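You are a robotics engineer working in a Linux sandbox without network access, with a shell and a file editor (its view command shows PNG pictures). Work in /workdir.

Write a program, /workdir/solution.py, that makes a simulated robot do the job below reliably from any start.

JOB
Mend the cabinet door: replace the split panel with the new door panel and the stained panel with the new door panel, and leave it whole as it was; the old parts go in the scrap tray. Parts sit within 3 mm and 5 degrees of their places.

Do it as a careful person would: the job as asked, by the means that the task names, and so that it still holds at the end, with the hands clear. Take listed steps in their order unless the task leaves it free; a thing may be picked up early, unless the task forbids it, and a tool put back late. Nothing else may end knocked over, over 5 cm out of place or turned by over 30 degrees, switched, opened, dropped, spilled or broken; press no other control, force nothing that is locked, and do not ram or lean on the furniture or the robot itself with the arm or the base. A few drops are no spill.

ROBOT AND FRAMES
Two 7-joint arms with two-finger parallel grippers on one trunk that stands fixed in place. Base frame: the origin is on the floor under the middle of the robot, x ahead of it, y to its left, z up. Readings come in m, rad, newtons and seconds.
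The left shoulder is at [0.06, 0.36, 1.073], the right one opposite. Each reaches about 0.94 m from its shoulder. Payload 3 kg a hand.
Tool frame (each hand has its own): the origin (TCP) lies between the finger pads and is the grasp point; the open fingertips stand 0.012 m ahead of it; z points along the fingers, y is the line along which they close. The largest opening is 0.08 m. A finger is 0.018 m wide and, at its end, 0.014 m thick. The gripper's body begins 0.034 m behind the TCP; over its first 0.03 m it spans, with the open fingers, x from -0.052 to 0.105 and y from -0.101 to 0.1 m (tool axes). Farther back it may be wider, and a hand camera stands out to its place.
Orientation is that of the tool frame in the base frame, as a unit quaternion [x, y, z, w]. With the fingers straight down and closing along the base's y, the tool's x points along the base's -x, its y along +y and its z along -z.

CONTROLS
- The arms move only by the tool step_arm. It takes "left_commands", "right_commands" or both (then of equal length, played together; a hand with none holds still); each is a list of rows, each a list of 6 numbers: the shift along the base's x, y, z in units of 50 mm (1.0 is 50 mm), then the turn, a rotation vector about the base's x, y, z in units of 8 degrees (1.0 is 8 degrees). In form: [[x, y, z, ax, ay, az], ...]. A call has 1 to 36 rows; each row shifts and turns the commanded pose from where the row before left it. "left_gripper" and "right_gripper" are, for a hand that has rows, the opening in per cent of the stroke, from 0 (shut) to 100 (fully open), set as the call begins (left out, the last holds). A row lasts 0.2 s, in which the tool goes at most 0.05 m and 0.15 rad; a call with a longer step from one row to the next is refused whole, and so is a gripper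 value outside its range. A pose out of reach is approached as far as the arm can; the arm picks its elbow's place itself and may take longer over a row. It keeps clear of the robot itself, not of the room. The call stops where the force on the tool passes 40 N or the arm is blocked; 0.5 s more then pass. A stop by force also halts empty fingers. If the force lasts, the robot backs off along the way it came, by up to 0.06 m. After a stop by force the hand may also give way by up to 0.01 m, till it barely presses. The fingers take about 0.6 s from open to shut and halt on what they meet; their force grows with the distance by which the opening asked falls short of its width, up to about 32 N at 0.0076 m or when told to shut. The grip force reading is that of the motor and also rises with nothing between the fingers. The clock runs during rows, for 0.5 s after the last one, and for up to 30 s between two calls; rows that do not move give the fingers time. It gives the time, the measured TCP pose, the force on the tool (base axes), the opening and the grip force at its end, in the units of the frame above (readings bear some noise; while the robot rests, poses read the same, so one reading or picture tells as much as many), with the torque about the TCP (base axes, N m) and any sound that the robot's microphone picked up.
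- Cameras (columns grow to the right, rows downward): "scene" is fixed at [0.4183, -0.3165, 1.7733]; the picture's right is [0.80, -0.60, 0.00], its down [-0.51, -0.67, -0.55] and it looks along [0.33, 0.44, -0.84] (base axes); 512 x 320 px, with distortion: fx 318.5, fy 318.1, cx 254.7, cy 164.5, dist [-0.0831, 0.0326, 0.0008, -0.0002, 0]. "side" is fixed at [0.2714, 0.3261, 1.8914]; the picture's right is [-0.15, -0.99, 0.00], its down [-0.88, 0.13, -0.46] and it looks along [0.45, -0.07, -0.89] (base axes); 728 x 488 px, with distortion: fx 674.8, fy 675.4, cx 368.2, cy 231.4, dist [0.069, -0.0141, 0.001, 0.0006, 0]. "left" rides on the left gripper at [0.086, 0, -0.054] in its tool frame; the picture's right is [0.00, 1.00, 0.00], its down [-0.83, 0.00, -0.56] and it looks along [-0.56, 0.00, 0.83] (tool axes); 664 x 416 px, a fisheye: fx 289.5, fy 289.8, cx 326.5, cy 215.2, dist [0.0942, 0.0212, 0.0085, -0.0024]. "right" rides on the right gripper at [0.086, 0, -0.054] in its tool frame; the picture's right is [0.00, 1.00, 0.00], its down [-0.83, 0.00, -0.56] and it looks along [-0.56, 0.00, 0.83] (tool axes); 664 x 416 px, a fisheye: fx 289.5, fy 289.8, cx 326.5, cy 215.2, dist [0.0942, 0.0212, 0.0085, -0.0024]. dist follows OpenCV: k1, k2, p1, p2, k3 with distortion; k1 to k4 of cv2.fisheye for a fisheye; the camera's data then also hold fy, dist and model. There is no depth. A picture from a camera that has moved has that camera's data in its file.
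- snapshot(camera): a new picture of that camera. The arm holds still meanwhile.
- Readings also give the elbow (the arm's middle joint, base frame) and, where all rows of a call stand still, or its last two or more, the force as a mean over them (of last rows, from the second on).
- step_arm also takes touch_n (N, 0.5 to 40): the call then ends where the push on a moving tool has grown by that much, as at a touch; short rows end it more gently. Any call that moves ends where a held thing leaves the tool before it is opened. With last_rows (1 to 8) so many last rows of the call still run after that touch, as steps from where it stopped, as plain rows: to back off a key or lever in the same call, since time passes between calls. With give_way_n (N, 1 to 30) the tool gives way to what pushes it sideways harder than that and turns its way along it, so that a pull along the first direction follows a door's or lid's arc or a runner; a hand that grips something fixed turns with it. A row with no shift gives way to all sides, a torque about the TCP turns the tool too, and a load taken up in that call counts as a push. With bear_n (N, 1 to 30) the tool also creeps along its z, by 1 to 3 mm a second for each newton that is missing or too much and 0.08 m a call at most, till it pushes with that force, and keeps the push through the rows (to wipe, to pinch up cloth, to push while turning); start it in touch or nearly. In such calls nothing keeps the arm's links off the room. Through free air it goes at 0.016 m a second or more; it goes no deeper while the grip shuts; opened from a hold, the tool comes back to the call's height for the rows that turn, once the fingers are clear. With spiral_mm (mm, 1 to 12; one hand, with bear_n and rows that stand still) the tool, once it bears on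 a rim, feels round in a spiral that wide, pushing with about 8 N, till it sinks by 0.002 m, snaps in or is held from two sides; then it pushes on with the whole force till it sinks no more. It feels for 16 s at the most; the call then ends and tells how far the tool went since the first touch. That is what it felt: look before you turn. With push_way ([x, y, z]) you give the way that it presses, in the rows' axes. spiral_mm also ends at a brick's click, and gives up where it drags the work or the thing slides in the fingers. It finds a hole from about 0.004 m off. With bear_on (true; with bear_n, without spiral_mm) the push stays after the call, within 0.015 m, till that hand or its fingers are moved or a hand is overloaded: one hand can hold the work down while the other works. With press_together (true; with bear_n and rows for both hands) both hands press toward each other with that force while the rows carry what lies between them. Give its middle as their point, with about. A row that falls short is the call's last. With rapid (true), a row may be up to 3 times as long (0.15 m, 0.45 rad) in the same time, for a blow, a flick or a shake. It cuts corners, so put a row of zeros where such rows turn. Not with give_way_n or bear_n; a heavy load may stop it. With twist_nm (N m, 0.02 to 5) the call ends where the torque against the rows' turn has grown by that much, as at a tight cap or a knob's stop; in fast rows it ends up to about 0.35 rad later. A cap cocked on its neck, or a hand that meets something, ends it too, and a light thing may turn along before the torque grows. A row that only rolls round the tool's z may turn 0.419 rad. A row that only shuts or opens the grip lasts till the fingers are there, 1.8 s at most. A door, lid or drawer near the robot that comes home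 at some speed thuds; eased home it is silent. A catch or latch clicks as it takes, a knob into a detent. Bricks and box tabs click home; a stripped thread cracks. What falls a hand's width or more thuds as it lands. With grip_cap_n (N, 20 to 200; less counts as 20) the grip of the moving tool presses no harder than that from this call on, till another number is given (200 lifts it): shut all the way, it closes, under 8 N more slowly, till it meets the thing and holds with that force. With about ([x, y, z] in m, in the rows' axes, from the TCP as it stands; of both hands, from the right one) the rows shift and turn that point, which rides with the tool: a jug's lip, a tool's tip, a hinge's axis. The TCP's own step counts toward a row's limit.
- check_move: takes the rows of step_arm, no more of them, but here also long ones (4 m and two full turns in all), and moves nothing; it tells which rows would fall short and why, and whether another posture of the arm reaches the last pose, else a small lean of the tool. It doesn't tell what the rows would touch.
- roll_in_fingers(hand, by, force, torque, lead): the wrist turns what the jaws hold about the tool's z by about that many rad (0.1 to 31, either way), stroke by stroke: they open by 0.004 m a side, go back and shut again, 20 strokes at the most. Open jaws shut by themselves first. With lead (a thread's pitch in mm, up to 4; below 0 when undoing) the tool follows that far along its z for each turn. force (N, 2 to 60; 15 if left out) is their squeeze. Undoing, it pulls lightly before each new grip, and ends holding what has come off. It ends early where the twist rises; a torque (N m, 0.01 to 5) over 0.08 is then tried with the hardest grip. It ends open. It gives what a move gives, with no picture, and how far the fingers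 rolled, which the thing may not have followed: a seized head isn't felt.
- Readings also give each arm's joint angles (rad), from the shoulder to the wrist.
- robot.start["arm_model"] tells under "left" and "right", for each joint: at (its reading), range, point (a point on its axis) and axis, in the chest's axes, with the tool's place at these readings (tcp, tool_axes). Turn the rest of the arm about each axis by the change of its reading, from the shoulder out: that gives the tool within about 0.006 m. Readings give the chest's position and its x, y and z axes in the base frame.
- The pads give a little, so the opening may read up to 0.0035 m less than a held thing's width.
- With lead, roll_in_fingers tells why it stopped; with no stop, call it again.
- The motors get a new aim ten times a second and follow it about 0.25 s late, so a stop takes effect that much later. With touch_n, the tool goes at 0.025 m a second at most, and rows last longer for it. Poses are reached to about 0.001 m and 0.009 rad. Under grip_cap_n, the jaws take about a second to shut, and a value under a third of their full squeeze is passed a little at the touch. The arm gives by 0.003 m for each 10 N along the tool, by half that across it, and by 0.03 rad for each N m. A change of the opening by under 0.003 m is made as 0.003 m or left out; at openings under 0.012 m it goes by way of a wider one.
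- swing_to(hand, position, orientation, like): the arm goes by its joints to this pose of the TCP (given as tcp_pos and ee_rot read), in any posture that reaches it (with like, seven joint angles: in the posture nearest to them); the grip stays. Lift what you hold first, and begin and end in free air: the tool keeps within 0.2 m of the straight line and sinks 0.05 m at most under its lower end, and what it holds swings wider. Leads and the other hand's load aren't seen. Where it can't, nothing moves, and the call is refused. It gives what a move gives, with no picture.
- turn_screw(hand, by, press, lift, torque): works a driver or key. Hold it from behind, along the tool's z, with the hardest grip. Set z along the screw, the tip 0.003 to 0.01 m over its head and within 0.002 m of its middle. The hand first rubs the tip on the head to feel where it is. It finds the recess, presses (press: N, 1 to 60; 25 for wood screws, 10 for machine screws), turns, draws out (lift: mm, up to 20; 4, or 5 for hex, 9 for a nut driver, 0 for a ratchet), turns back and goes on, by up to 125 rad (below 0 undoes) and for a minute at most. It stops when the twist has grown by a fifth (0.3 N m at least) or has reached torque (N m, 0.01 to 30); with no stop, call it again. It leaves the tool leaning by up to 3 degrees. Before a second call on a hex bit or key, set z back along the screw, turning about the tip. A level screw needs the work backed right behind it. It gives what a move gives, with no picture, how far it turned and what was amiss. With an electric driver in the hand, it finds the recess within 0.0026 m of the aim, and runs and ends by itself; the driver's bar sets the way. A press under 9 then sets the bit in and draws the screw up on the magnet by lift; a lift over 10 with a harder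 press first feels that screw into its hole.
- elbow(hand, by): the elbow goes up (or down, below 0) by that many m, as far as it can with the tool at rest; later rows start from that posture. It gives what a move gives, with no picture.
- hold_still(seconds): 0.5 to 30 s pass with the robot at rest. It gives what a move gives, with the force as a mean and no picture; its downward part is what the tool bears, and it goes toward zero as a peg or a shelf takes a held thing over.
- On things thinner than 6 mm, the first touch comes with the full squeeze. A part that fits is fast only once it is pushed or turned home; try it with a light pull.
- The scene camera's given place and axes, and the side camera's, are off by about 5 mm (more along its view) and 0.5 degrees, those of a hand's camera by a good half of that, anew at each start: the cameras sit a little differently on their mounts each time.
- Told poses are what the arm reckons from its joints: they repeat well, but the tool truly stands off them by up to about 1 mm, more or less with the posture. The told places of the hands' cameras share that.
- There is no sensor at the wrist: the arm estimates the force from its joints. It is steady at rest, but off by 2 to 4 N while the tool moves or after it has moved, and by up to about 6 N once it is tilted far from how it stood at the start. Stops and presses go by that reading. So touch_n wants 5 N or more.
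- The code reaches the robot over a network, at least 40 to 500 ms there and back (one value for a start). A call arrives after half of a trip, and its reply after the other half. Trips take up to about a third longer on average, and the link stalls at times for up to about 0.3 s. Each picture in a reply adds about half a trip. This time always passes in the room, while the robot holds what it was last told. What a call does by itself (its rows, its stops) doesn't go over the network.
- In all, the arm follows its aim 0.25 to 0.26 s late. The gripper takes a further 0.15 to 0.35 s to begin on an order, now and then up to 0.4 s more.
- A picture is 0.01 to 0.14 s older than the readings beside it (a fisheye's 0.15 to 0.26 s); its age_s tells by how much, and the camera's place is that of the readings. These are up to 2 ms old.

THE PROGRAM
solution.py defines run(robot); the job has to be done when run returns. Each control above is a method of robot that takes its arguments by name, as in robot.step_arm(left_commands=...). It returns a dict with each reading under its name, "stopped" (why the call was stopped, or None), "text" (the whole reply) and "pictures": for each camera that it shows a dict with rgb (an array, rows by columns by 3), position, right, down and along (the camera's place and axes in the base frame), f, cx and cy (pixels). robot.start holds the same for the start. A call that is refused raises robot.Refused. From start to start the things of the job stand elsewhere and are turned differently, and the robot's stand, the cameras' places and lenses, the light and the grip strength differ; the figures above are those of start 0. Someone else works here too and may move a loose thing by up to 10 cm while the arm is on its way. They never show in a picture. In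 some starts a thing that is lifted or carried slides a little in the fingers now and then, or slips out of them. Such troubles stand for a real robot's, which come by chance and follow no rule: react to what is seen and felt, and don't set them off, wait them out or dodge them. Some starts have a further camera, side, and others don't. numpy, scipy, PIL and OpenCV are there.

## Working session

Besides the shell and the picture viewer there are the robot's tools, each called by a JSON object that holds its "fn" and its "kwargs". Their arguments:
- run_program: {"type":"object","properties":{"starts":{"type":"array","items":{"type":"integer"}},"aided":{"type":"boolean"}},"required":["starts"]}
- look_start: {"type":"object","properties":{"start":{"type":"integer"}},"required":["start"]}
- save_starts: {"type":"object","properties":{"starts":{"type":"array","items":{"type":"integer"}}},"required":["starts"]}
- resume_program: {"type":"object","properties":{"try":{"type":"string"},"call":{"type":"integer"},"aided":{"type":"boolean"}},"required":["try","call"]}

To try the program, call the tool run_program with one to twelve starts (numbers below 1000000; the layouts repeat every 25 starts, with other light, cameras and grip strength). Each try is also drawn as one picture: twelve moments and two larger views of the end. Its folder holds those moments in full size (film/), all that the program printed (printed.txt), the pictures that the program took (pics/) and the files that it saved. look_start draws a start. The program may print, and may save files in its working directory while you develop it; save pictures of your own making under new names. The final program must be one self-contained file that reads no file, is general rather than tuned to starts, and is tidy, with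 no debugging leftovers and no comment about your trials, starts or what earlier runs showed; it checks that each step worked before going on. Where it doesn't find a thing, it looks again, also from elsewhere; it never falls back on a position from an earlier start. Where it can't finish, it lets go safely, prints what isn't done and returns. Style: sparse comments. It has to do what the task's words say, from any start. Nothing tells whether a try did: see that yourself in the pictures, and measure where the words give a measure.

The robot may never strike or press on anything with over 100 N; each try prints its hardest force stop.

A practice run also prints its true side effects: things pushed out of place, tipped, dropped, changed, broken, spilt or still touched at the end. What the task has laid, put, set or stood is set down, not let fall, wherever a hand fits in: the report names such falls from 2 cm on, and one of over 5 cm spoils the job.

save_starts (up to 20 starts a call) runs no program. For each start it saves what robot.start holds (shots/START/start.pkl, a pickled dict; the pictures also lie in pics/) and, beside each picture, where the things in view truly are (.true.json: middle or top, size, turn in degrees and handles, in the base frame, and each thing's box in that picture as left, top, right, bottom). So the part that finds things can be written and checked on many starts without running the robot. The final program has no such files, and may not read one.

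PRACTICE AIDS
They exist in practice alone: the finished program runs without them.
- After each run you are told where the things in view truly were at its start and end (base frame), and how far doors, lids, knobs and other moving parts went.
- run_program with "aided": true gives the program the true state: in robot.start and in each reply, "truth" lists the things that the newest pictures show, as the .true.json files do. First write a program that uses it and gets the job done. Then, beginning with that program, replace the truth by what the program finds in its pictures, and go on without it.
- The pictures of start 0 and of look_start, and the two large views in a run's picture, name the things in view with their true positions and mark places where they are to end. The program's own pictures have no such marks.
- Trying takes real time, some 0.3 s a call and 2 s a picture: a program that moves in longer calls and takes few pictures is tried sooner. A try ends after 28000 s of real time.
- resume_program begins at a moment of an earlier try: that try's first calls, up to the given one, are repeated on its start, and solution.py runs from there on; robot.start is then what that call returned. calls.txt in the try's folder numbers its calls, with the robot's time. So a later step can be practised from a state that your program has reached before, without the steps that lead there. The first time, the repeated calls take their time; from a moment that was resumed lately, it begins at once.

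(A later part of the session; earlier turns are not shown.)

{"fn": "run_program", "kwargs": {"starts": [10,13,14,16,17,18], "aided": true}}

```text
start 10: the program ran to its end; ended at 635 s after 239 calls; force stops 0; side effects: door split was dropped, not set down; picture: runs/059_start10/film.png
truly, at the start (base frame, m): door rail middle [0.71, 0.24, 0.911], turned -90.0 degrees; door panel middle [0.705, 0.525, 0.802], turned -112.0 degrees; door panel middle [0.761, 0.502, 0.802], turned -112.0 degrees; door panel middle [0.71, 0.139, 0.841], turned -90.0 degrees; walnut peg middle [0.7, 0.399, 0.911], turned -90.0 degrees; walnut peg middle [0.7, 0.081, 0.911], turned -90.0 degrees; split panel middle [0.71, 0.341, 0.841], turned -90.0 degrees; stained panel middle [0.71, 0.24, 0.841], turned -90.0 degrees; scrap tray inside top [0.711, -0.131, 0.746], turned -93.0 degrees; panelled door frame middle [0.71, 0.24, 0.842], turned -90.0 degrees
truly, at the end (base frame, m): door rail middle [0.709, 0.24, 0.911], turned -90.0 degrees; door panel middle [0.709, 0.341, 0.841], turned -90.0 degrees; door panel middle [0.71, 0.24, 0.841], turned -90.0 degrees; door panel middle [0.71, 0.138, 0.841], turned -90.0 degrees; walnut peg middle [0.7, 0.399, 0.911], turned -90.0 degrees; walnut peg middle [0.7, 0.08, 0.911], turned -89.0 degrees; split panel middle [0.618, 0.321, 0.75], turned 177.0 degrees; stained panel middle [0.717, -0.08, 0.752], turned -84.0 degrees; scrap tray inside top [0.711, -0.131, 0.746], turned -93.0 degrees; panelled door frame middle [0.71, 0.24, 0.842], turned -90.0 degrees; panel stand middle [0.733, 0.514, 0.764], turned -112.0 degrees
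Stopped because the hand has no clear way down. Not done: scrap the split panel.

start 13: the program ran to its end; ended at 1251 s after 510 calls; force stops 1, the hardest at 40 N; side effects: none; picture: runs/059_start13/film.png
truly, at the start (base frame, m): door rail middle [0.71, 0.29, 0.911], turned -90.0 degrees; door panel middle [0.658, 0.568, 0.802], turned -88.0 degrees; door panel middle [0.718, 0.571, 0.802], turned -88.0 degrees; door panel middle [0.71, 0.189, 0.841], turned -90.0 degrees; walnut peg middle [0.7, 0.449, 0.911], turned -90.0 degrees; walnut peg middle [0.7, 0.131, 0.911], turned -90.0 degrees; split panel middle [0.71, 0.391, 0.841], turned -90.0 degrees; stained panel middle [0.71, 0.29, 0.841], turned -90.0 degrees; scrap tray inside top [0.666, -0.094, 0.746], turned -91.0 degrees; scrap tray middle [0.666, -0.094, 0.757], turned -91.0 degrees; panelled door frame middle [0.71, 0.29, 0.842], turned -90.0 degrees; leaflet middle [0.973, 0.035, 0.873], turned -78.0 degrees
truly, at the end (base frame, m): door rail middle [0.71, 0.289, 0.911], turned -90.0 degrees; door panel middle [0.71, 0.39, 0.841], turned -90.0 degrees; door panel middle [0.709, 0.289, 0.841], turned -90.0 degrees; door panel middle [0.71, 0.188, 0.841], turned -90.0 degrees; walnut peg middle [0.7, 0.448, 0.911], turned -90.0 degrees; walnut peg middle [0.7, 0.13, 0.911], turned -90.0 degrees; split panel middle [0.697, -0.147, 0.769], turned -12.0 degrees; stained panel middle [0.691, -0.047, 0.752], turned -91.0 degrees; scrap tray inside top [0.667, -0.094, 0.746], turned -91.0 degrees; scrap tray middle [0.667, -0.094, 0.757], turned -91.0 degrees; leaflet middle [0.973, 0.035, 0.873], turned -78.0 degrees; panelled door frame middle [0.71, 0.289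, 0.842], turned -90.0 degrees

start 14: the program ran to its end; ended at 593 s after 245 calls; force stops 0; side effects: none; picture: runs/059_start14/film.png
truly, at the start (base frame, m): door rail middle [0.71, 0.29, 0.911], turned -90.0 degrees; door panel middle [0.678, 0.647, 0.802], turned -114.0 degrees; door panel middle [0.733, 0.623, 0.802], turned -114.0 degrees; door panel middle [0.71, 0.189, 0.841], turned -90.0 degrees; walnut peg middle [0.7, 0.449, 0.911], turned -90.0 degrees; walnut peg middle [0.7, 0.131, 0.911], turned -90.0 degrees; split panel middle [0.71, 0.391, 0.841], turned -90.0 degrees; stained panel middle [0.71, 0.29, 0.841], turned -90.0 degrees; scrap tray inside top [0.682, -0.075, 0.746], turned -99.0 degrees; scrap tray middle [0.682, -0.075, 0.757], turned -99.0 degrees
truly, at the end (base frame, m): door rail middle [0.709, 0.29, 0.911], turned -90.0 degrees; door panel middle [0.709, 0.391, 0.841], turned -90.0 degrees; door panel middle [0.709, 0.29, 0.841], turned -90.0 degrees; door panel middle [0.71, 0.188, 0.841], turned -90.0 degrees; walnut peg middle [0.7, 0.449, 0.911], turned -90.0 degrees; walnut peg middle [0.7, 0.131, 0.911], turned -90.0 degrees; split panel middle [0.697, -0.079, 0.752], turned -17.0 degrees; stained panel middle [0.719, -0.027, 0.761], turned -99.0 degrees; scrap tray inside top [0.682, -0.075, 0.746], turned -99.0 degrees; panelled door frame middle [0.71, 0.29, 0.842], turned -90.0 degrees; panel stand middle [0.705, 0.635, 0.764], turned -114.0 degrees

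start 16: the program ran to its end; ended at 364 s after 136 calls; force stops 0; side effects: door rail on the floor; door split was dropped, not set down; picture: runs/059_start16/film.png
truly, at the start (base frame, m): door rail middle [0.71, 0.29, 0.911], turned -90.0 degrees; door panel middle [0.607, 0.59, 0.802], turned -92.0 degrees; door panel middle [0.667, 0.588, 0.802], turned -92.0 degrees; door panel middle [0.71, 0.189, 0.841], turned -90.0 degrees; walnut peg middle [0.7, 0.449, 0.911], turned -90.0 degrees; walnut peg middle [0.7, 0.131, 0.911], turned -90.0 degrees; split panel middle [0.71, 0.391, 0.841], turned -90.0 degrees; stained panel middle [0.71, 0.29, 0.841], turned -90.0 degrees; scrap tray inside top [0.725, -0.094, 0.746], turned -66.0 degrees; panel stand middle [0.637, 0.589, 0.764], turned -92.0 degrees; panelled door frame middle [0.71, 0.29, 0.842], turned -90.0 degrees
truly, at the end (base frame, m): door rail middle [0.448, 0.291, 0.01], turned -98.0 degrees; door panel middle [0.71, 0.391, 0.841], turned -90.0 degrees; door panel middle [0.667, 0.588, 0.802], turned -92.0 degrees; door panel middle [0.71, 0.189, 0.841], turned -90.0 degrees; walnut peg middle [0.63, 0.414, 0.747], turned -90.0 degrees; walnut peg middle [0.614, 0.063, 0.747], turned -90.0 degrees; split panel middle [0.64, 0.309, 0.755], turned 91.0 degrees; stained panel middle [0.607, 0.591, 0.802], turned -92.0 degrees; scrap tray inside top [0.725, -0.094, 0.746], turned -66.0 degrees; panel stand middle [0.637, 0.589, 0.764], turned -92.0 degrees; panelled door frame middle [0.71, 0.291, 0.842], turned -90.0 degrees
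Stopped because a part is nowhere to be seen. Not done: fit the second new panel, put the rail back, put the first peg back, put the second peg back, check the door, scrap the split panel, scrap the stained panel.

start 17: the program ran to its end; ended at 648 s after 284 calls; force stops 0; side effects: none; picture: runs/059_start17/film.png
truly, at the start (base frame, m): door rail middle [0.71, 0.29, 0.911], turned -90.0 degrees; door panel middle [0.681, 0.605, 0.802], turned -127.0 degrees; door panel middle [0.729, 0.569, 0.802], turned -127.0 degrees; door panel middle [0.71, 0.189, 0.841], turned -90.0 degrees; walnut peg middle [0.7, 0.449, 0.911], turned -90.0 degrees; walnut peg middle [0.7, 0.131, 0.911], turned -90.0 degrees; split panel middle [0.71, 0.391, 0.841], turned -90.0 degrees; stained panel middle [0.71, 0.29, 0.841], turned -90.0 degrees; scrap tray inside top [0.697, -0.032, 0.746], turned -89.0 degrees; panelled door frame middle [0.71, 0.29, 0.842], turned -90.0 degrees; panel stand middle [0.705, 0.587, 0.764], turned -127.0 degrees; scrap tray middle [0.697, -0.032, 0.757], turned -89.0 degrees
truly, at the end (base frame, m): door rail middle [0.71, 0.289, 0.911], turned -90.0 degrees; door panel middle [0.71, 0.39, 0.841], turned -90.0 degrees; door panel middle [0.71, 0.289, 0.841], turned -90.0 degrees; door panel middle [0.71, 0.188, 0.841], turned -90.0 degrees; walnut peg middle [0.7, 0.448, 0.911], turned -90.0 degrees; walnut peg middle [0.634, 0.126, 0.75], turned -97.0 degrees; split panel middle [0.591, 0.168, 0.75], turned 158.0 degrees; stained panel middle [0.715, -0.031, 0.752], turned -89.0 degrees; scrap tray inside top [0.697, -0.033, 0.746], turned -89.0 degrees; scrap tray middle [0.697, -0.033, 0.757],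 turned -89.0 degrees; panelled door frame middle [0.71, 0.289, 0.842], turned -90.0 degrees; leaflet middle [0.981, 0.009, 0.873], turned -87.0 degrees
Stopped because a part is nowhere to be seen. Not done: put the second peg back.

start 18: the program ran to its end; ended at 554 s after 224 calls; force stops 0; side effects: none; picture: runs/059_start18/film.png
truly, at the start (base frame, m): door rail middle [0.71, 0.29, 0.911], turned -90.0 degrees; door panel middle [0.768, 0.563, 0.802], turned -84.0 degrees; door panel middle [0.827, 0.569, 0.802], turned -84.0 degrees; door panel middle [0.71, 0.189, 0.841], turned -90.0 degrees; walnut peg middle [0.7, 0.449, 0.911], turned -90.0 degrees; walnut peg middle [0.7, 0.131, 0.911], turned -90.0 degrees; split panel middle [0.71, 0.391, 0.841], turned -90.0 degrees; stained panel middle [0.71, 0.29, 0.841], turned -90.0 degrees; scrap tray inside top [0.742, -0.087, 0.746], turned -115.0 degrees; panelled door frame middle [0.71, 0.29, 0.842], turned -90.0 degrees
truly, at the end (base frame, m): door rail middle [0.709, 0.289, 0.911], turned -90.0 degrees; door panel middle [0.71, 0.39, 0.841], turned -90.0 degrees; door panel middle [0.71, 0.29, 0.841], turned -90.0 degrees; door panel middle [0.71, 0.189, 0.841], turned -90.0 degrees; walnut peg middle [0.7, 0.449, 0.911], turned -90.0 degrees; walnut peg middle [0.7, 0.131, 0.911], turned -91.0 degrees; split panel middle [0.646, 0.046, 0.75], turned 163.0 degrees; stained panel middle [0.778, -0.078, 0.752], turned -115.0 degrees; scrap tray inside top [0.742, -0.087, 0.746], turned -115.0 degrees; panelled door frame middle [0.71, 0.29, 0.842], turned -90.0 degrees; panel stand middle [0.798, 0.566, 0.764], turned -84.0 degrees
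```

```bash
cd /workdir && ls && ls runs | tail -20 && wc -l src/*.py && cat mk.sh clean.sh dr2.sh brief.sh
```

```text
__pycache__
bak
brief.sh
build.sh
clean.sh
dr.sh
dr2.sh
events.py
ex
ex.sh
ex_lib.py
exp.py
fk.py
jl.py
kin.py
lg.sh
mk.sh
o.sh
off.py
pics
pics.py
pv.py
runs
shots
solution.py
src
start0
sub.py
sumlog.sh
tools.py
v
055_start62
055_start63
057_start1
057_start2
057_start3
057_start4
057_start5
057_start62
058_start10
058_start12
058_start13
058_start14
058_start15
058_start8
059_start10
059_start13
059_start14
059_start16
059_start17
059_start18
  239 src/a_geom.py
  293 src/b_vision.py
  144 src/c_arm.py
  304 src/d_scene.py
   30 src/dbg.py
  261 src/e2_fallen.py
  195 src/e_hand.py
  344 src/f_job.py
   15 src/t_survey.py
    3 src/z_cfg.py
   17 src/z_dev.py
   40 src/z_drop.py
 1885 total
./build.sh a_geom.py b_vision.py c_arm.py dbg.py d_scene.py e_hand.py e2_fallen.py f_job.py "$@"
#!/bin/bash
# final build: no dbg, no notes
cd /workdir/src; cat a_geom.py b_vision.py c_arm.py d_scene.py e_hand.py e2_fallen.py f_job.py | grep -v '^\s*note(' > ../solution.py; python3 -m py_compile ../solution.py; grep -n 'note(\|mm(' ../solution.py; wc -l ../solution.py
#!/bin/bash
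# dr2.sh RUN... : drop/recovery digest with call numbers, repeated lines folded
for r in "$@"; do r=$(basename $r); echo "== $r"; awk '/^#/{n=$1; if($0~/passed its limit/){split($3,a,"<"); print n,"FORCE",$3,$5,$6,$7}; next} /^(DROP|locate|MISS|lane)/&&!/^locate (t|scrap)/{print n,$0}' runs/$r/log.txt | sed 's/  */ /g; s/:[0-9]*//g; s/\.[0-9] / /g; s/\. / /g' | cut -c1-${W:-100} | awk '{k=$2 $3 $4 $5 $6; if(k==p){c++; next} if(c) print "   (+" c " alike)"; c=0; p=k; print} END{if(c) print "   (+" c " alike)"}' | head -${N:-30}; done
#!/bin/bash
# compact lines per run
for r in "$@"; do echo "== $r $(cat runs/$r/printed.txt | head -3 | cut -c1-120 | tr '\n' ' ')"; awk '/^#/{n=$1; if($0~/passed its limit|held thing/) print "  ",n,"FORCE/LOST",$3; next} /^(MISS|DROP)/{print "  ",n,$0} /^snap/{s=s substr($2,1,1)} /^peg out/{s=s " " $4 " "} /^feed/{f=f " " $3} /^gauge/{if(!g||$2<g)g=$2} /^match (set|tray)/{if(!ms||$3<ms)ms=$3; next} /^match/{if(!m||$3<m)m=$3} /^seated/{if(!se||$2<se)se=$2} /^locate (brown|red|pale)/{print "  ",n,$0} END{print "   pegs",s,"| short",f,"| min gauge",g,"match",m,"set",ms,"seated",se}' runs/$r/log.txt | sed 's/  */ /g' | cut -c1-200; done
```

```bash
cd /workdir && N=26 ./dr2.sh runs/059_* | cut -c1-220
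```

```text
== 059_start10
#71 DROP scrap the split panel [0.5998, 0.2886, 0.8833] 0.0
#72 MISS scrap a part slipped out of the fingers
#78 locate pale 3 0.86 [629 349 763 -83 46 45.8]
#78 MISS waits a fallen panel has to wait till the rail is off the bench
#111 lane 0.012
#117 MISS scrap a part slipped out of the fingers
#122 locate pale 3 0.87 [717 -79 752 -5 93 4.8]
#216 locate pale 3 0.91 [629 349 763 -82 43 44.9]
#216 locate drag left 4 4 [ -0 0 -10 0 0 80 ] [629 349 739 0 0 91.2] [599 349 739 0 0 91.2]
#223 locate drag left 8 8 [ -0 0 -10 -0 0 -80 ] [623 348 739 -0 -0 -90.6] [ 583 348 739 -0 -0 -165.6
#237 locate pale 3 0.94 [617 321 747 -70 64 61 ]
#237 locate drag left 3 3 [ -0 0 -10 -0 0 -60 ] [617 321 739 -0 -0 -92.9] [597 321 739 -0 -0 -92.9]
#237 MISS scrap the hand has no clear way down
#237 locate drag left 3 3 [ -0 0 -10 -0 0 -60 ] [617 321 739 -0 -0 -92.9] [597 321 739 -0 -0 -92.9]
#237 MISS scrap the hand has no clear way down
#237 locate drag left 3 3 [ -0 0 -10 -0 0 -60 ] [617 321 739 -0 -0 -92.9] [597 321 739 -0 -0 -92.9]
#237 MISS scrap the hand has no clear way down
#237 locate drag left 3 3 [ -0 0 -10 -0 0 -60 ] [617 321 739 -0 -0 -92.9] [597 321 739 -0 -0 -92.9]
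#237 MISS scrap the hand has no clear way down
#237 locate drag left 3 3 [ -0 0 -10 -0 0 -60 ] [617 321 739 -0 -0 -92.9] [597 321 739 -0 -0 -92.9]
#237 MISS scrap the hand has no clear way down
#237 locate drag left 3 3 [ -0 0 -10 -0 0 -60 ] [617 321 739 -0 -0 -92.9] [597 321 739 -0 -0 -92.9]
#237 MISS scrap the hand has no clear way down
#237 locate drag left 3 3 [ -0 0 -10 -0 0 -60 ] [617 321 739 -0 -0 -92.9] [597 321 739 -0 -0 -92.9]
#237 MISS scrap the hand has no clear way down
#237 locate drag left 3 3 [ -0 0 -10 -0 0 -60 ] [617 321 739 -0 -0 -92.9] [597 321 739 -0 -0 -92.9]
== 059_start13
#69 lane 0.012
#75 DROP scrap the split panel [0.5984, 0.0753, 0.9007] 0.0
#76 MISS scrap a part slipped out of the fingers
#81 locate pale 3 0 [ 638 151 770 -160 0 82.3]
#81 MISS waits a fallen panel has to wait till the rail is off the bench
#216 locate pale 3 0.88 [639 151 771 0 53 0.5]
#216 locate drag left 6 6 [ 16 6 -13 44 7 -154.4] [639 151 739 0 0 0.1] [589 151 739 0 0 0.1]
#230 locate pale 3 0.85 [637 151 771 0 53 0.6]
#230 locate drag left 6 6 [ 16 6 -13 44 7 -154.4] [637 151 739 0 0 0.2] [587 151 739 0 0 0.2]
#244 locate pale 3 0.88 [635 150 770 0 54 0.7]
#244 locate drag left 5 5 [ 16 6 -13 44 7 -154.4] [635 150 739 0 0 0.1] [595 150 739 0 0 0.1]
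#257 locate pale 3 0.86 [ 633 151 770 -158 -1 83.8]
#257 locate drag left 5 5 [ 16 6 -13 44 7 -154.4] [633 151 739 0 0 0.3] [593 151 739 0 0 0.3]
#272 locate pale 3 0.87 [621 151 765 0 62 0.3]
#272 locate drag left 4 4 [ -0 0 -10 0 0 0 ] [621 151 739 0 0 0 ] [591 136 739 0 0 0 ]
#287 locate pale 3 0.88 [ 621 150 764 -153 -0 93.2]
#287 locate drag left 4 4 [ -0 0 -10 0 0 0 ] [621 150 739 0 0 0 ] [591 135 739 0 0 0 ]
#301 locate pale 3 0.86 [619 149 764 0 62 0.6]
#301 locate drag left 4 4 [ -0 0 -10 0 0 0 ] [619 149 739 0 0 0.3] [589 134 739 0 0 0.3]
#315 locate pale 3 0.86 [615 145 763 0 62 0.5]
#315 locate drag left 3 3 [ -0 0 -10 0 0 0 ] [615 145 739 0 0 0.3] [595 145 739 0 0 0.3]
#329 locate pale 3 0.89 [614 144 763 0 63 0.5]
#329 MISS scrap a part lies where the fingers cannot take it
#329 locate drag left 3 3 [ -0 0 -10 -0 -0 -160 ] [ 614 144 739 -0 -0 -179.8] [ 594 144 739 -0 -0 -1
   (+1 alike)
#344 locate drag left 2 2 [ -0 0 -10 -0 -0 -160 ] [609 171 739 0 0 177.7] [609 186 739 0 0 177.7]
== 059_start14
#70 DROP scrap the split panel [0.5996, 0.3397, 0.9672] 0.0
#71 MISS scrap a part slipped out of the fingers
#76 locate pale 3 0.42 [707 -97 755 -62 74 62.3]
#78 locate pale 4 0.91 [658 391 807 125 -38 -87.2]
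#87 lane 0.012
   (+1 alike)
#157 locate pale 3 0.89 [720 -27 759 -2 93 -16.8]
== 059_start16
#70 DROP scrap the split panel [0.6001, 0.3379, 1.0487] 0.0
#71 MISS scrap a part slipped out of the fingers
#76 locate pale 3 0.92 [ 639 309 754 138 1 -113.6]
#76 MISS waits a fallen panel has to wait till the rail is off the bench
#116 locate red 3 0.21 [716 291 910 0 3 0.4]
#118 locate red 4 0.13 [714 290 910 0 9 0.4]
#120 locate red 5 0.03 [716 290 928 7 2 0.4]
#122 locate red 6 0.16 [719 288 909 0 -4 0.5]
#124 locate red 7 0.26 [703 306 816 0 -85 -0 ]
#126 locate red 8 0.15 [714 291 910 0 8 0.3]
#128 locate red 9 0.38 [708 294 806 -1 16 -1.1]
#128 MISS waits a part is nowhere to be seen
== 059_start17
#69 lane 0.026
#75 DROP scrap the split panel [0.5993, 0.0584, 0.8984] 0.0
#76 MISS scrap a part slipped out of the fingers
#81 locate pale 3 0.85 [614 120 765 94 18 -67.7]
#81 MISS waits a fallen panel has to wait till the rail is off the bench
#188 MISS fit_peg a part lies where the fingers cannot take it
   (+7 alike)
#188 MISS waits a part lies where the fingers cannot take it
#196 locate pale 3 0.89 [716 -30 752 2 89 4.1]
#200 locate brown 1 0.38 [641 130 745 0 0 24.1]
#202 locate brown 2 0.56 [635 127 745 0 0 19.9]
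#206 locate brown 1 0.37 [643 128 745 0 0 21.8]
#208 locate brown 2 0.56 [635 128 745 0 0 19.3]
#212 locate brown 1 0.47 [ 532 -303 745 0 0 -0.5]
#214 locate brown 2 0.59 [635 127 745 0 0 18.4]
#218 locate brown 1 0.47 [639 127 745 0 0 15.4]
#220 locate brown 2 0.63 [635 127 745 0 0 18.4]
#220 MISS fit_peg a part does not stay where it was seen
#224 locate brown 1 0.52 [636 128 745 0 0 19.2]
#226 locate brown 2 0 [635 128 745 0 0 20.1]
#230 locate brown 1 0.49 [636 128 745 0 0 19.2]
#232 locate brown 2 0.58 [635 128 745 0 0 18.7]
#236 locate brown 1 0 [ 551 -305 745 0 0 -5.7]
#238 locate brown 2 0.56 [635 128 745 0 0 18.9]
#242 locate brown 1 0.57 [635 127 745 0 0 14.8]
#242 MISS fit_peg a part does not stay where it was seen
== 059_start18
#68 lane 0.012
#74 DROP scrap the split panel [0.5997, 0.0605, 0.8971] 0.0
#75 MISS scrap a part slipped out of the fingers
#80 locate pale 3 0.46 [716 388 886 5 4 -9.6]
#82 locate pale 4 0.55 [ 762 -135 745 -49 80 52.2]
#84 locate pale 5 0.41 [ 760 -137 747 -49 74 52.7]
#86 locate pale 6 0.55 [ 761 -138 745 -49 76 53.1]
#119 lane 0.012
#199 locate brown 1 0.87 [ 577 -107 746 0 0 -77.8]
```

```bash
cd /workdir && cat src/a_geom.py src/b_vision.py
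```

```text
"""Mend the panelled cabinet door.

The left arm draws the pegs, lifts the top rail off, swaps the damaged panels and closes
the door again. The right hand serves as a second camera. Every part is located by fitting
its outline to the hand cameras' pictures.
"""
from contextlib import suppress
from heapq import heappop, heappush
from itertools import product, takewhile

import cv2
import numpy as np
from scipy.ndimage import minimum_filter
from scipy.spatial import ConvexHull
from scipy.spatial.transform import Rotation


class Trouble(Exception):
    """A step that cannot be carried out."""


class Miss(Trouble):
    """A step that went wrong and may be tried again."""


# ---------------------------------------------------------------- geometry

def shift(x=0.0, y=0.0, z=0.0):
    T = np.eye(4)
    T[:3, 3] = x, y, z
    return T


def turn(axis, degrees):
    T = np.eye(4)
    T[:3, :3] = Rotation.from_euler(axis, degrees, degrees=True).as_matrix()
    return T


def nudge(six):
    T = shift(*six[:3])
    T[:3, :3] = Rotation.from_rotvec(six[3:]).as_matrix()
    return T


def six_of(T):
    return np.r_[T[:3, 3], Rotation.from_matrix(T[:3, :3]).as_rotvec()]


def carry(T, points):
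    return np.asarray(points, float) @ T[:3, :3].T + T[:3, 3]


def unit(v):
    return v / (np.linalg.norm(v, axis=-1, keepdims=True) + 1e-12)


def level(T):
    """The nearest pose whose z points straight up."""
    return shift(*T[:3, 3]) @ turn("z", np.degrees(np.arctan2(T[1, 0] - T[0, 1], T[0, 0] + T[1, 1])))


def raised(T, by):
    return shift(z=by) @ T


def blend(A, B, share):
    T = A @ nudge(np.r_[0, 0, 0, share * six_of(inv(A) @ B)[3:]])
    T[:3, 3] += share * (B[:3, 3] - A[:3, 3])
    return T


def apart(A, B):
    """Distance in m and angle in degrees between two poses."""
    d = six_of(inv(A) @ B)
    return np.linalg.norm(d[:3]), np.degrees(np.linalg.norm(d[3:]))


def wiggle(start, goal, first, second):
    """Poses from start to goal, three times round an ellipse with the two given half axes."""
    turns = np.linspace(0, 6 * np.pi, 23)[1:-1]
    return [shift(*np.cos(a) * np.array(first) + np.sin(a) * np.array(second)) @ blend(start, goal, a / (6 * np.pi))
            for a in turns] + [goal]


def lattice(*axes):
    return np.array(list(product(*[np.atleast_1d(a) for a in axes])), float)


inv = np.linalg.inv


class Solid:
    """A convex body of one colour."""

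    def __init__(self, corners, colour, spacing=0.004):
        self.corners, self.colour = np.asarray(corners, float), colour
        hull = ConvexHull(self.corners)
        self.planes = np.unique(hull.equations.round(7), axis=0)
        self.middle = self.corners.mean(0)
        self.radius = np.linalg.norm(self.corners - self.middle, axis=1).max()
        rows = []
        for i, others in enumerate(hull.neighbors):
            for j in others[others > i]:
                m, n = hull.equations[[i, j], :3]
                if m @ n < 0.9999:
                    a, b = self.corners[np.intersect1d(hull.simplices[i], hull.simplices[j])]
                    count = int(np.ceil(np.linalg.norm(b - a) / spacing))
                    rows += [[a + (b - a) * (k + 0.5) / count, unit(b - a), m, n] for k in range(count)]
        self.edges = np.array(rows)

    def outside(self, points):
        return (points @ self.planes[:, :3].T + self.planes[:, 3]).max(-1)

    def hit(self, origin, rays):
        slope = rays @ self.planes[:, :3].T
        t = -(self.planes[:, :3] @ origin + self.planes[:, 3]) / np.where(slope == 0, 1e-12, slope)
        enter = np.where(slope < 0, t, 0).max(1)
        return np.where((0 < enter) & (enter < np.where(slope >= 0, t, np.inf).min(1)), enter, np.inf)


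def box(x, y, z, colour, spacing=0.004):
    spans = [(-s, s) if np.isscalar(s) else s for s in (x, y, z)]
    return Solid(lattice(*spans), colour, spacing)


def lathe(profile, colour):
    angles = np.arange(12) * np.pi / 6 + np.pi / 12
    return Solid([(x, r * np.cos(a), r * np.sin(a)) for x, r in profile for a in angles], colour, 0.002)


class Thing:
    """Solids at a pose, which follows the base that they rest on."""

    def __init__(self, solids, local, base=None):
        self.solids, self.local, self.base = solids, local, base

    @property
    def pose(self):
        return self.local if self.base is None else self.base.pose @ self.local

    @pose.setter
    def pose(self, pose):
        self.local = pose if self.base is None else inv(self.base.pose) @ pose

    def rest_on(self, base):
        self.base, self.pose = base, self.pose

    def points(self):
        return carry(self.pose, np.concatenate([s.corners for s in self.solids]))


def room(movers, things):
    """The narrowest gap between two groups of things, up to 5 cm."""
    least = 0.05
    for a, b in product(movers, things):
        into_b = inv(b.pose) @ a.pose
        for s, t in product(a.solids, b.solids):
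            if t.outside(carry(into_b, s.middle)) - s.radius < least and s.outside(carry(inv(into_b), t.middle)) - t.radius < least:
                least = min(least, t.outside(carry(into_b, s.edges[:, 0])).min(),
                            s.outside(carry(inv(into_b), t.edges[:, 0])).min())
    return least


def room_among(things, points):
    return min(s.outside(carry(inv(t.pose), points)).min(initial=0.05) for t in things for s in t.solids)


# The parts' own axes: x through the door (away from the robot), y along it, z up.
SIDES = (1, -1)
PITCH = 0.1013
TABLE_Z = -0.102
RAIL_SEAT = shift(z=0.069)
PANEL_SEATS = [shift(0, k * PITCH, -0.0005) for k in (1, 0, -1)]
PEG_SEATS = [shift(-0.0105, s * 0.159, 0.069) for s in SIDES]
PANEL_HALF = np.array([0.006, 0.043, 0.0545])
RAIL_HALF = np.array([0.0105, 0.18, 0.0205])
PEG_REST = 0.0074

CHEEKS = [(0.0035, 0.0105), (-0.0105, -0.0035)]
FRAME = ([box(c, (s * 0.138, s * 0.18), (-0.09, 0.0893), "red") for c in CHEEKS for s in SIDES]
         + [box(c, (s * 0.0367, s * 0.0647), (-0.048, 0.0473), "red") for c in CHEEKS for s in SIDES]
         + [box(c, 0.138, (-0.09, -0.048), "red") for c in CHEEKS]
         + [box(0.0035, (s * 0.145, s * 0.18), (-0.09, 0.048), "red") for s in SIDES]
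         + [box(0.0033, (s * 0.0437, s * 0.0577), (-0.054, 0.0533), "red") for s in SIDES]
         + [box(0.0035, 0.145, (-0.09, -0.055), "red")])
JIG = ([box(0.052, 0.2, (TABLE_Z, -0.09), "jig", 0.01)]
       + [box(0.048, (s * 0.095, s * 0.2), (-0.09, -0.06), "jig", 0.01) for s in SIDES])
RAIL = ([box(0.0105, 0.138, 0.0205, "red")]
        + [box(0.0033, (s * 0.145, s * 0.18), 0.0205, "red", 0.003) for s in SIDES]
        + [box(0.0033, 0.145, (-0.014, 0.0205), "red")])
PANEL = [box(0.003, 0.043, 0.0545, "pale", 0.003),
         Solid(np.r_[lattice((-0.003, 0.003), (-0.031, 0.031), (-0.0425, 0.0425)),
                     lattice((-0.006, 0.006), (-0.025, 0.025), (-0.0365, 0.0365))], "pale")]
PEG = [lathe([(-0.0195, 0.0044), (-0.0155, 0.0077), (-0.0007, 0.0077), (0, 0.007)], "brown"),
       lathe([(0, 0.004), (0.0185, 0.004), (0.0205, 0.003)], "brown")]
STAND = [box(x, 0.055, (0, 0.048), "tan") for x in ((-0.055, -0.037), 0.023, (0.037, 0.055))]
STAND_SEATS = [shift(x, 0, 0.0625) for x in (-0.03, 0.03)]
TRAY = ([box((s * 0.082, s * 0.09), 0.108, (0, 0.035), "tray") for s in SIDES]
        + [box(0.09, (s * 0.1, s * 0.108), (0, 0.035), "tray") for s in SIDES]
        + [box(0.09, 0.108, (0, 0.006), "tray")])
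TRAY_FLOOR = 0.006
BENCH_EDGE = -0.16
BENCH = [box((BENCH_EDGE, 0.4), 0.8, (-0.05, 0), "bench", 0.02)]

PAD_X, PAD_Z = (-0.0095, 0.0085), (-0.0045, 0.0104)
FINGERS = [[box(PAD_X, (0, s * 0.0092), PAD_Z, "black", 0.002),
            box(PAD_X, (s * 0.0092, s * 0.0145), PAD_Z, "metal"),
            Solid(np.r_[lattice(PAD_X, (s * 0.0092, s * 0.0145), PAD_Z[0]),
                        lattice((-0.0125, 0.0125), (s * 0.018, s * 0.03), -0.034)], "metal")] for s in SIDES]
PALM = [box(0.026, 0.102, (-0.105, -0.034), "metal", 0.008),
        box((-0.052, -0.026), 0.02, (-0.085, -0.044), "metal", 0.008),
        box((0.074, 0.107), 0.014, (-0.085, -0.045), "metal", 0.008),
        box((0.026, 0.074), 0.008, (-0.1, -0.066), "metal", 0.008),
        box(0.048, 0.048, (-0.26, -0.1), "metal", 0.01)]
# The wrist's axes: x towards the shoulder, z away from the hand.
WRIST = [Solid([(x, y, z) for x, z in ((-0.045, -0.049), (0.11, -0.049), (0.2, 0), (0.2, 0.09), (-0.045, 0.06))
                for y in (-0.06, 0.13)], "metal", 0.02)]
DOWN = turn("y", 180)
CAMERA = shift(0.0862, 0, -0.0541) @ turn("y", -34.25) @ turn("z", 90)


def hand_things(tool, gap):
    return [Thing(f, tool @ shift(y=s * gap / 2)) for f, s in zip(FINGERS, SIDES)] + [Thing(PALM, tool)]


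def cast(origin, rays, things):
    """Range and colour of the first solid that each ray meets."""
    ranges, colours = np.full(len(rays), np.inf), np.full(len(rays), "", "U8")
    for thing in things:
        back = inv(thing.pose)
        start, local = carry(back, origin), rays @ back[:3, :3].T
        for solid in thing.solids:
            towards = solid.middle - start
            near = np.flatnonzero(towards @ towards - (local @ towards) ** 2 < solid.radius ** 2)
            t = solid.hit(start, local[near])
            first = t < ranges[near]
            ranges[near[first]], colours[near[first]] = t[first], solid.colour
    return ranges, colours


# ---------------------------------------------------------------- pictures

BENCH_RGB = np.array([105.0, 127.0, 102.0])
WOODS = ["pale", "jig", "tan", "tray"]
# Backdrops that a colour cannot be told from; "" is the floor.
ALIKE = {"red": ["red", "brown"], "brown": ["red", "brown"], "bench": WOODS + ["red", "brown"], "pale": WOODS + [""]}
METRIC = np.repeat([0.001, np.pi / 180], 3)


def above(value, limit, width):
    return np.clip(0.5 + (value - limit) / (2 * width), 0, 1)


def likeness(rgb, colour):
    """How much balanced pixels look like a material, from 0 to 1."""
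    r, g, b = np.moveaxis(np.log(rgb + 4), -1, 0)
    rg, gb, light = r - g, g - b, rgb[..., 1] / BENCH_RGB[1]
    if colour == "bench":
        return above(-rg, 0.06, 0.04) * above(gb, 0.07, 0.04)
    if colour == "red":
        return above(rg, 0.37, 0.06) * above(gb + 0.4 * np.minimum(light, 1), 0.53, 0.06)
    if colour == "brown":
        shade = np.maximum(0.5 - light, 0)
        return (above(rg + 0.3 * shade, 0.13, 0.06) * above(0.3 * shade - gb, -0.40, 0.06)
                * above(rg - gb + 0.9 * shade, -0.09, 0.05) * above(-light, -0.85, 0.1))
    if colour == "pale":
        return above(rg, -0.03, 0.04) * above(-rg - gb, -0.5, 0.06) * above(gb, 0.08, 0.05) * above(light, 0.5, 0.1)
    if colour == "tan":
        return above(rg + gb, 0.5, 0.06) * above(-rg, -0.39, 0.05) * above(gb - rg, 0.05, 0.05)
    if colour == "wood":
        return above(rg, -0.03, 0.04) * above(-rg, -0.39, 0.05) * above(gb, 0.08, 0.05) * above(light, 0.45, 0.1)
    if colour == "tray":
        return above(rg, -0.07, 0.04) * above(-rg, -0.24, 0.05) * above(light, 0.6, 0.15)
    return above(-light, -0.62, 0.15) * above(-np.hypot(rg, gb), -0.2, 0.06)


class View:
    """A hand camera's picture, with both hands as they stood."""

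    def __init__(self, picture, mount, gap, others):
        self.picture, self.mount, self.others = picture, mount, others
        self.told = shift(*picture["position"])
        self.told[:3, :3] = Rotation.from_matrix(
            np.column_stack([picture[k] for k in ("right", "down", "along")])).as_matrix()
        self.tool = self.told @ inv(CAMERA)
        self.hands = hand_things(self.tool, gap)
        raw = cv2.GaussianBlur(np.asarray(picture["rgb"], np.float32), (0, 0), 0.7)
        self.size = np.array(raw.shape[1::-1])
        bench = raw[likeness(raw, "bench") > 0.9]
        gain = BENCH_RGB / np.median(bench, axis=0) if len(bench) > 3000 else np.ones(3)
        self.rgb = raw * gain.astype(np.float32)
        self.maps = {}

    @property
    def pose(self):
        return self.told @ self.mount.pose

    def _radius(self, angle):
        return angle * np.polyval(np.r_[self.picture["dist"][::-1], 1], angle ** 2)

    def pixels(self, local):
        c = self.picture
        r = np.hypot(local[..., 0], local[..., 1]) + 1e-12
        scale = self._radius(np.minimum(np.arctan2(r, local[..., 2]), 1.5)) / r
        return np.stack([c["cx"] + c["f"] * scale * local[..., 0], c["cy"] + c["fy"] * scale * local[..., 1]], -1)

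    def project(self, points):
        return self.pixels(carry(inv(self.pose), points))

    def rays(self, pixels):
        c = self.picture
        xy = (pixels - [c["cx"], c["cy"]]) / [c["f"], c["fy"]]
        table = np.linspace(0, 1.5, 600)
        angle = np.interp(np.linalg.norm(xy, axis=-1), self._radius(table), table)[..., None]
        return np.concatenate([unit(xy) * np.sin(angle), np.cos(angle)], -1) @ self.pose[:3, :3].T

    def covers(self, pixels, margin=0):
        c = self.picture
        return (((pixels > margin) & (pixels < self.size - 1 - margin)).all(-1)
                & (np.linalg.norm(pixels - [c["cx"], c["cy"]], axis=-1) < 1.15 * c["f"]))

    def sample(self, pixels):
        return cv2.remap(self.rgb, pixels.astype(np.float32), None, cv2.INTER_LINEAR, borderMode=cv2.BORDER_REPLICATE)

    def map(self, colour):
        if colour not in self.maps:
            self.maps[colour] = likeness(self.rgb, colour)
        return self.maps[colour]

    def backdrop(self, things):
        """For every third pixel, the range and the colour of the known thing that it shows."""
        rows, columns = (np.arange(1, n + 2, 3) for n in self.size[::-1])
        found = cast(self.pose[:3, 3], self.rays(lattice(rows, columns)[:, ::-1]), self.hands + self.others + things)
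        return [a.reshape(len(rows), -1) for a in found]

    def outline(self, thing, scene):
        """Points of a thing's visible outline, in its own axes, with their outward normals in the picture."""
        edges = np.concatenate([s.edges for s in thing.solids])
        eye = carry(inv(thing.pose), self.pose[:3, 3])
        facing = np.einsum("nkj,nj->nk", edges[:, 2:], eye - edges[:, 0]) > 0
        edges = edges[facing[:, 0] != facing[:, 1]]
        at, ahead, out = (self.project(carry(thing.pose, edges[:, 0] + d))
                          for d in (0, 1e-4 * edges[:, 1], 1e-4 * (edges[:, 2] + edges[:, 3])))
        normals = unit(ahead - at)[:, ::-1] * [1, -1]
        normals *= np.sign(np.sum(normals * (out - at), 1))[:, None]
        keep = self.covers(at, 4)
        points, at, normals = edges[keep, 0], at[keep], normals[keep]
        things = [t for t in self.hands + self.others + scene if t is not thing] + [thing]
        rays = self.rays(np.r_[at - 1.5 * normals, at + 2 * normals, at + 0.3 * normals])
        ranges, colours = (a.reshape(3, -1) for a in cast(self.pose[:3, 3], rays, things))
        own, reach = thing.solids[0].colour, np.linalg.norm(points - eye, axis=1)
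        keep = (colours[0] == own) & (colours[1:] != own).all(0) & (ranges[1:] > reach - 0.003).all(0)
        return points[keep], normals[keep]

    def borders(self, pixels, normals, colour, reach):
        """Where, along each normal, the colour ends; and whether such a place was found."""
        steps = np.arange(-reach - 2.5, reach + 2.6, 0.5)
        line = pixels[:, None] + steps[:, None] * normals[:, None]
        aside = 1.2 * normals[:, None, ::-1] * [1, -1]
        rgb = (self.sample(line - aside) + self.sample(line) + self.sample(line + aside)) / 3
        own = likeness(rgb, colour)
        slope = np.linalg.norm(rgb[:, 2:] - rgb[:, :-2], axis=-1)
        before, peak, after = slope[:, 3:-5], slope[:, 4:-4], slope[:, 5:-3]
        change = np.maximum(own[:, 2:-8], own[:, :-10]) - np.minimum(own[:, 8:-2], own[:, 10:])
        if colour == "pale":  # On other pale wood a panel shows by being lighter.
            light = np.log(rgb.sum(-1) + 1)
            change = np.maximum(change, own[:, :-10] * np.clip(4 * (light[:, 2:-8] - light[:, 8:-2]), 0, 0.5))
        strong = np.minimum(4 + 0.1 * rgb[:, 5:-5].mean(-1), 15)
        merit = np.minimum(peak / strong, 1) * change * (peak >= before) * (peak > after) * (peak > 3)
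        best = (merit * np.exp(-0.7 * (steps[5:-5] / reach) ** 2)).argmax(1)
        a, b, c, merit = (m[np.arange(len(best)), best] for m in (before, peak, after, merit))
        return steps[5:-5][best] + 0.25 * np.clip((a - c) / (a - 2 * b + c - 1e-9), -1, 1), merit > 0.15


def fit(pairs, free, scene, reaches=(8, 5, 3, 2, 2)):
    """Move the free things (and camera mounts) till the outlines match the pictures.

    pairs lists (view, thing); free gives each movable a spread (mm and degrees, own axes).
    Returns, for each pair, how many outline points matched and how many were in view.
    """
    movers = list(free)
    first = [m.pose for m in movers]
    spread = np.concatenate([free[m] * METRIC for m in movers])
    x = np.zeros(len(spread))

    def place(x):
        for mover, pose, six in zip(movers, first, (x * spread).reshape(-1, 6)):
            mover.pose = pose @ nudge(six)

    for reach in reaches:
        marks, tally = [], []
        for view, thing in pairs:
            points, normals = view.outline(thing, scene)
            if len(points):
                at = view.project(carry(thing.pose, points))
                offsets, found = view.borders(at, normals, thing.solids[0].colour, reach)
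                marks.append((view, thing, points[found], normals[found], (np.sum(at * normals, 1) + offsets)[found]))
            tally.append((np.sum(found & (abs(offsets) < 1.2)) if len(points) else 0, len(points)))
        if not marks:
            break

        def misses(x):
            place(x)
            return np.concatenate([np.sum(v.project(carry(t.pose, p)) * n, 1) - goal for v, t, p, n, goal in marks])

        miss = misses(x)
        slopes = np.column_stack([(misses(x + d) - miss) / 0.01 if s else 0 * miss
                                  for d, s in zip(0.01 * np.eye(len(x)), spread)])
        step = np.zeros(len(x))
        for scale in (reach, reach / 2, reach / 3, reach / 4):
            weighted = slopes.T / (1 + ((miss + slopes @ step) / scale) ** 2) ** 2 / 2
            step = -np.linalg.solve(weighted @ slopes + np.eye(len(x)), weighted @ miss + x)
        x = x + step
        place(x)
    return np.array(tally)


def agreement(views, limits, pattern, poses):
    """How well the pictures bear a pattern out at each pose, from -1 to 1.

    A pattern lists (points, colour, sign): the points should, or should not, show that colour.
    limits give, for each view and colour, how far off a point may lie and still tell something.
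    """
    scores = []
    for points, colour, sign in pattern:
        world = points @ poses[:, :3, :3].transpose(0, 2, 1) + poses[:, None, :3, 3]
        total, count = 0, 0.15 * len(points)
        for view, limit in zip(views, limits):
            local = carry(inv(view.pose), world)
            pixels = view.pixels(local)
            u, v = np.moveaxis(np.clip(pixels.round(), 0, view.size - 1).astype(int), -1, 0)
            seen = view.covers(pixels) & (np.linalg.norm(local, axis=-1) < limit[colour][v // 3, u // 3])
            total = total + (seen * (2 * view.map(colour)[v, u] - 1)).sum(1)
            count = count + seen.sum(1)
        scores.append(sign * total / count)
    return (np.mean(scores, 0) + np.min(scores, 0)) / 2


def search(views, scene, pattern, spots, turns, spread, floor=0.0, count=3):
    """The best few distinct poses for a pattern, from spots and turns that lie about spread (mm, degrees) apart."""
    limits = []
    for ranges, colours in (view.backdrop(scene) for view in views):
        limits.append({c: minimum_filter(np.where(np.isin(colours, ALIKE.get(c, WOODS)), 0, ranges + 0.008), 3)
                       for _, c, _ in pattern})

    def rate(pattern, poses):
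        sunk = np.maximum(floor - (poses[:, 2, :3] @ pattern[0][0].T).min(1) - poses[:, 2, 3], 0)
        return np.concatenate([agreement(views, limits, pattern, part)
                               for part in np.array_split(poses, len(poses) // 2000 + 1)]) - 20 * sunk

    points, colour, _ = pattern[0]
    poses = np.tile(np.eye(4), (len(spots), 1, 1))
    poses[:, :3, 3] = spots
    scores = rate([(points[np.argsort(np.linalg.norm(points[:, :2], axis=1))[:5]], colour, 1)], poses)
    keep = np.argsort(-scores)[:np.clip(np.sum(scores > -0.6), 1, 120000 // len(turns))]
    poses = (poses[keep, None] @ np.array(turns)).reshape(-1, 4, 4)
    scores = rate(pattern, poses)

    def near(poses, pose, scale):
        gaps = abs(poses - pose)
        return ((gaps[..., :3, 3].max(-1) < scale * spread[0] / 1000)
                & (gaps[..., :3, :3].max((-1, -2)) < scale * np.radians(spread[5])))

    found, chance = [], np.random.default_rng(0)
    for _ in range(count + 5):
        pose = poses[scores.argmax()]
        scores[near(poses, pose, 1.5)] = -2
        for scale in np.geomspace(0.6, 0.08, 9):
            steps = np.r_[np.zeros((1, 6)), chance.normal(0, scale, (120, 6))] * spread * METRIC
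            trials = np.tile(pose, (len(steps), 1, 1))
            trials[:, :3, :3] = Rotation.from_rotvec(steps[:, 3:]).as_matrix() @ pose[:3, :3]
            trials[:, :3, 3] += steps[:, :3]
            trial = rate(pattern, trials)
            pose = trials[trial.argmax()]
        found.append((trial.max(), pose))
    distinct = []
    for score, pose in sorted(found, key=lambda f: -f[0]):
        if score > 0.3 and not any(near(other, pose, 1) for other in distinct):
            distinct.append(pose)
    return distinct[:count]


def mesh(x, y, z):
    return lattice(*[np.linspace(*span) if isinstance(span, tuple) else span for span in (x, y, z)])


def ring(x, y, z, count=9):
    along = np.linspace(-1, 1, count)
    return np.r_[lattice((-x, x), along * y, z), lattice(along * x, (-y, y), z)]


DOOR_PATTERN = [
    (np.r_[mesh(0, (-0.165, 0.165, 12), [-0.068, 0.069]), mesh(0, [-0.159, -0.05, 0.05, 0.159], (-0.04, 0.04, 4))], "red", 1),
    (mesh(0, np.add.outer([-PITCH, 0, PITCH], [-0.02, 0.02]).ravel(), (-0.025, 0.025, 3)), "red", -1),
    (np.r_[mesh(0, [-0.2, 0.2], (-0.06, 0.08, 6)), mesh(0.02, (-0.17, 0.17, 10), 0.108)], "red", -1)]
TRAY_PATTERN = [(np.r_[mesh((-0.06, 0.06, 3), (-0.075, 0.075, 3), 0.01), ring(0.082, 0.1, 0.028, 6)], "tray", 1),
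                (ring(0.112, 0.13, 0.02), "bench", 1)]
STAND_PATTERN = [(mesh([-0.047, -0.012, 0.012, 0.047], (-0.047, 0.047, 5), [0.01, 0.042]), "wood", 1),
                 (np.r_[ring(0.075, 0.075, 0.01), ring(0.1, 0.1, 0.01, 5)], "bench", 1)]
PEG_PATTERN = [(np.r_[mesh((-0.015, -0.003, 3), (-0.004, 0.004, 3), 0), mesh((0.004, 0.017, 5), 0, 0)], "brown", 1),
               (np.r_[mesh((-0.016, 0.02, 6), [-0.013, 0.013], 0), mesh((0.012, 0.02, 3), [-0.008, 0.008], 0),
                      mesh([-0.029, 0.028], (-0.005, 0.005, 3), 0)], "brown", -1)]
RAIL_PATTERN = [(mesh(0, (-0.172, 0.172, 25), 0), "red", 1),
                (np.r_[mesh([-0.04, 0.04], (-0.17, 0.17, 6), 0), mesh([-0.004, 0.004], [-0.205, -0.195, 0.195, 0.205], 0)], "red", -1)]
PANEL_PATTERN = [(mesh((-0.048, 0.048, 5), (-0.037, 0.037, 5), 0), "pale", 1), (ring(0.066, 0.054, 0, 6), "pale", -1)]


def turns(headings, axis="x", angles=(0,), spins=(0,)):
    return [turn("z", h) @ turn(axis, a) @ turn("z", s) for h, a, s in product(headings, angles, spins)]


# For each kind of thing: its pattern, the turns and the spread to search by, and its poses in the pattern's axes.
SEARCHES = [
    (TRAY, TRAY_PATTERN, turns(range(-90, 90, 10)), (15, 15, 0, 0, 0, 10), [np.eye(4)]),
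    (STAND, STAND_PATTERN, turns(range(-45, 45, 10)), (15, 15, 0, 0, 0, 10), turns((0, 90))),
    (PEG, PEG_PATTERN, turns(range(0, 360, 20)), (4, 4, 0, 0, 0, 20), [np.eye(4)]),
    (RAIL, RAIL_PATTERN, turns(range(-90, 90, 5), "x", range(-30, 31, 6)), (12, 12, 12, 4, 4, 5),
     turns([0], "y", range(0, 360, 45))),
    (PANEL, PANEL_PATTERN, turns(range(0, 180, 15)) + turns(range(0, 360, 20), "y", range(18, 91, 18), range(0, 180, 45)),
     (14, 14, 14, 15, 15, 18), [turn("y", 90)])]


MARKED = 0.03


def marking(view, panel):
    """The share of a panel's face that is darker than the wood beside it."""
    face = mesh(-0.006, (-0.028, 0.028, 57), (-0.036, 0.036, 73))
    light = view.sample(view.project(carry(panel.pose, face)).reshape(57, 73, 2)).sum(-1)
    beside = np.minimum(np.maximum.accumulate(light), np.maximum.accumulate(light[::-1])[::-1])
    return np.mean(light < 0.85 * beside)
```

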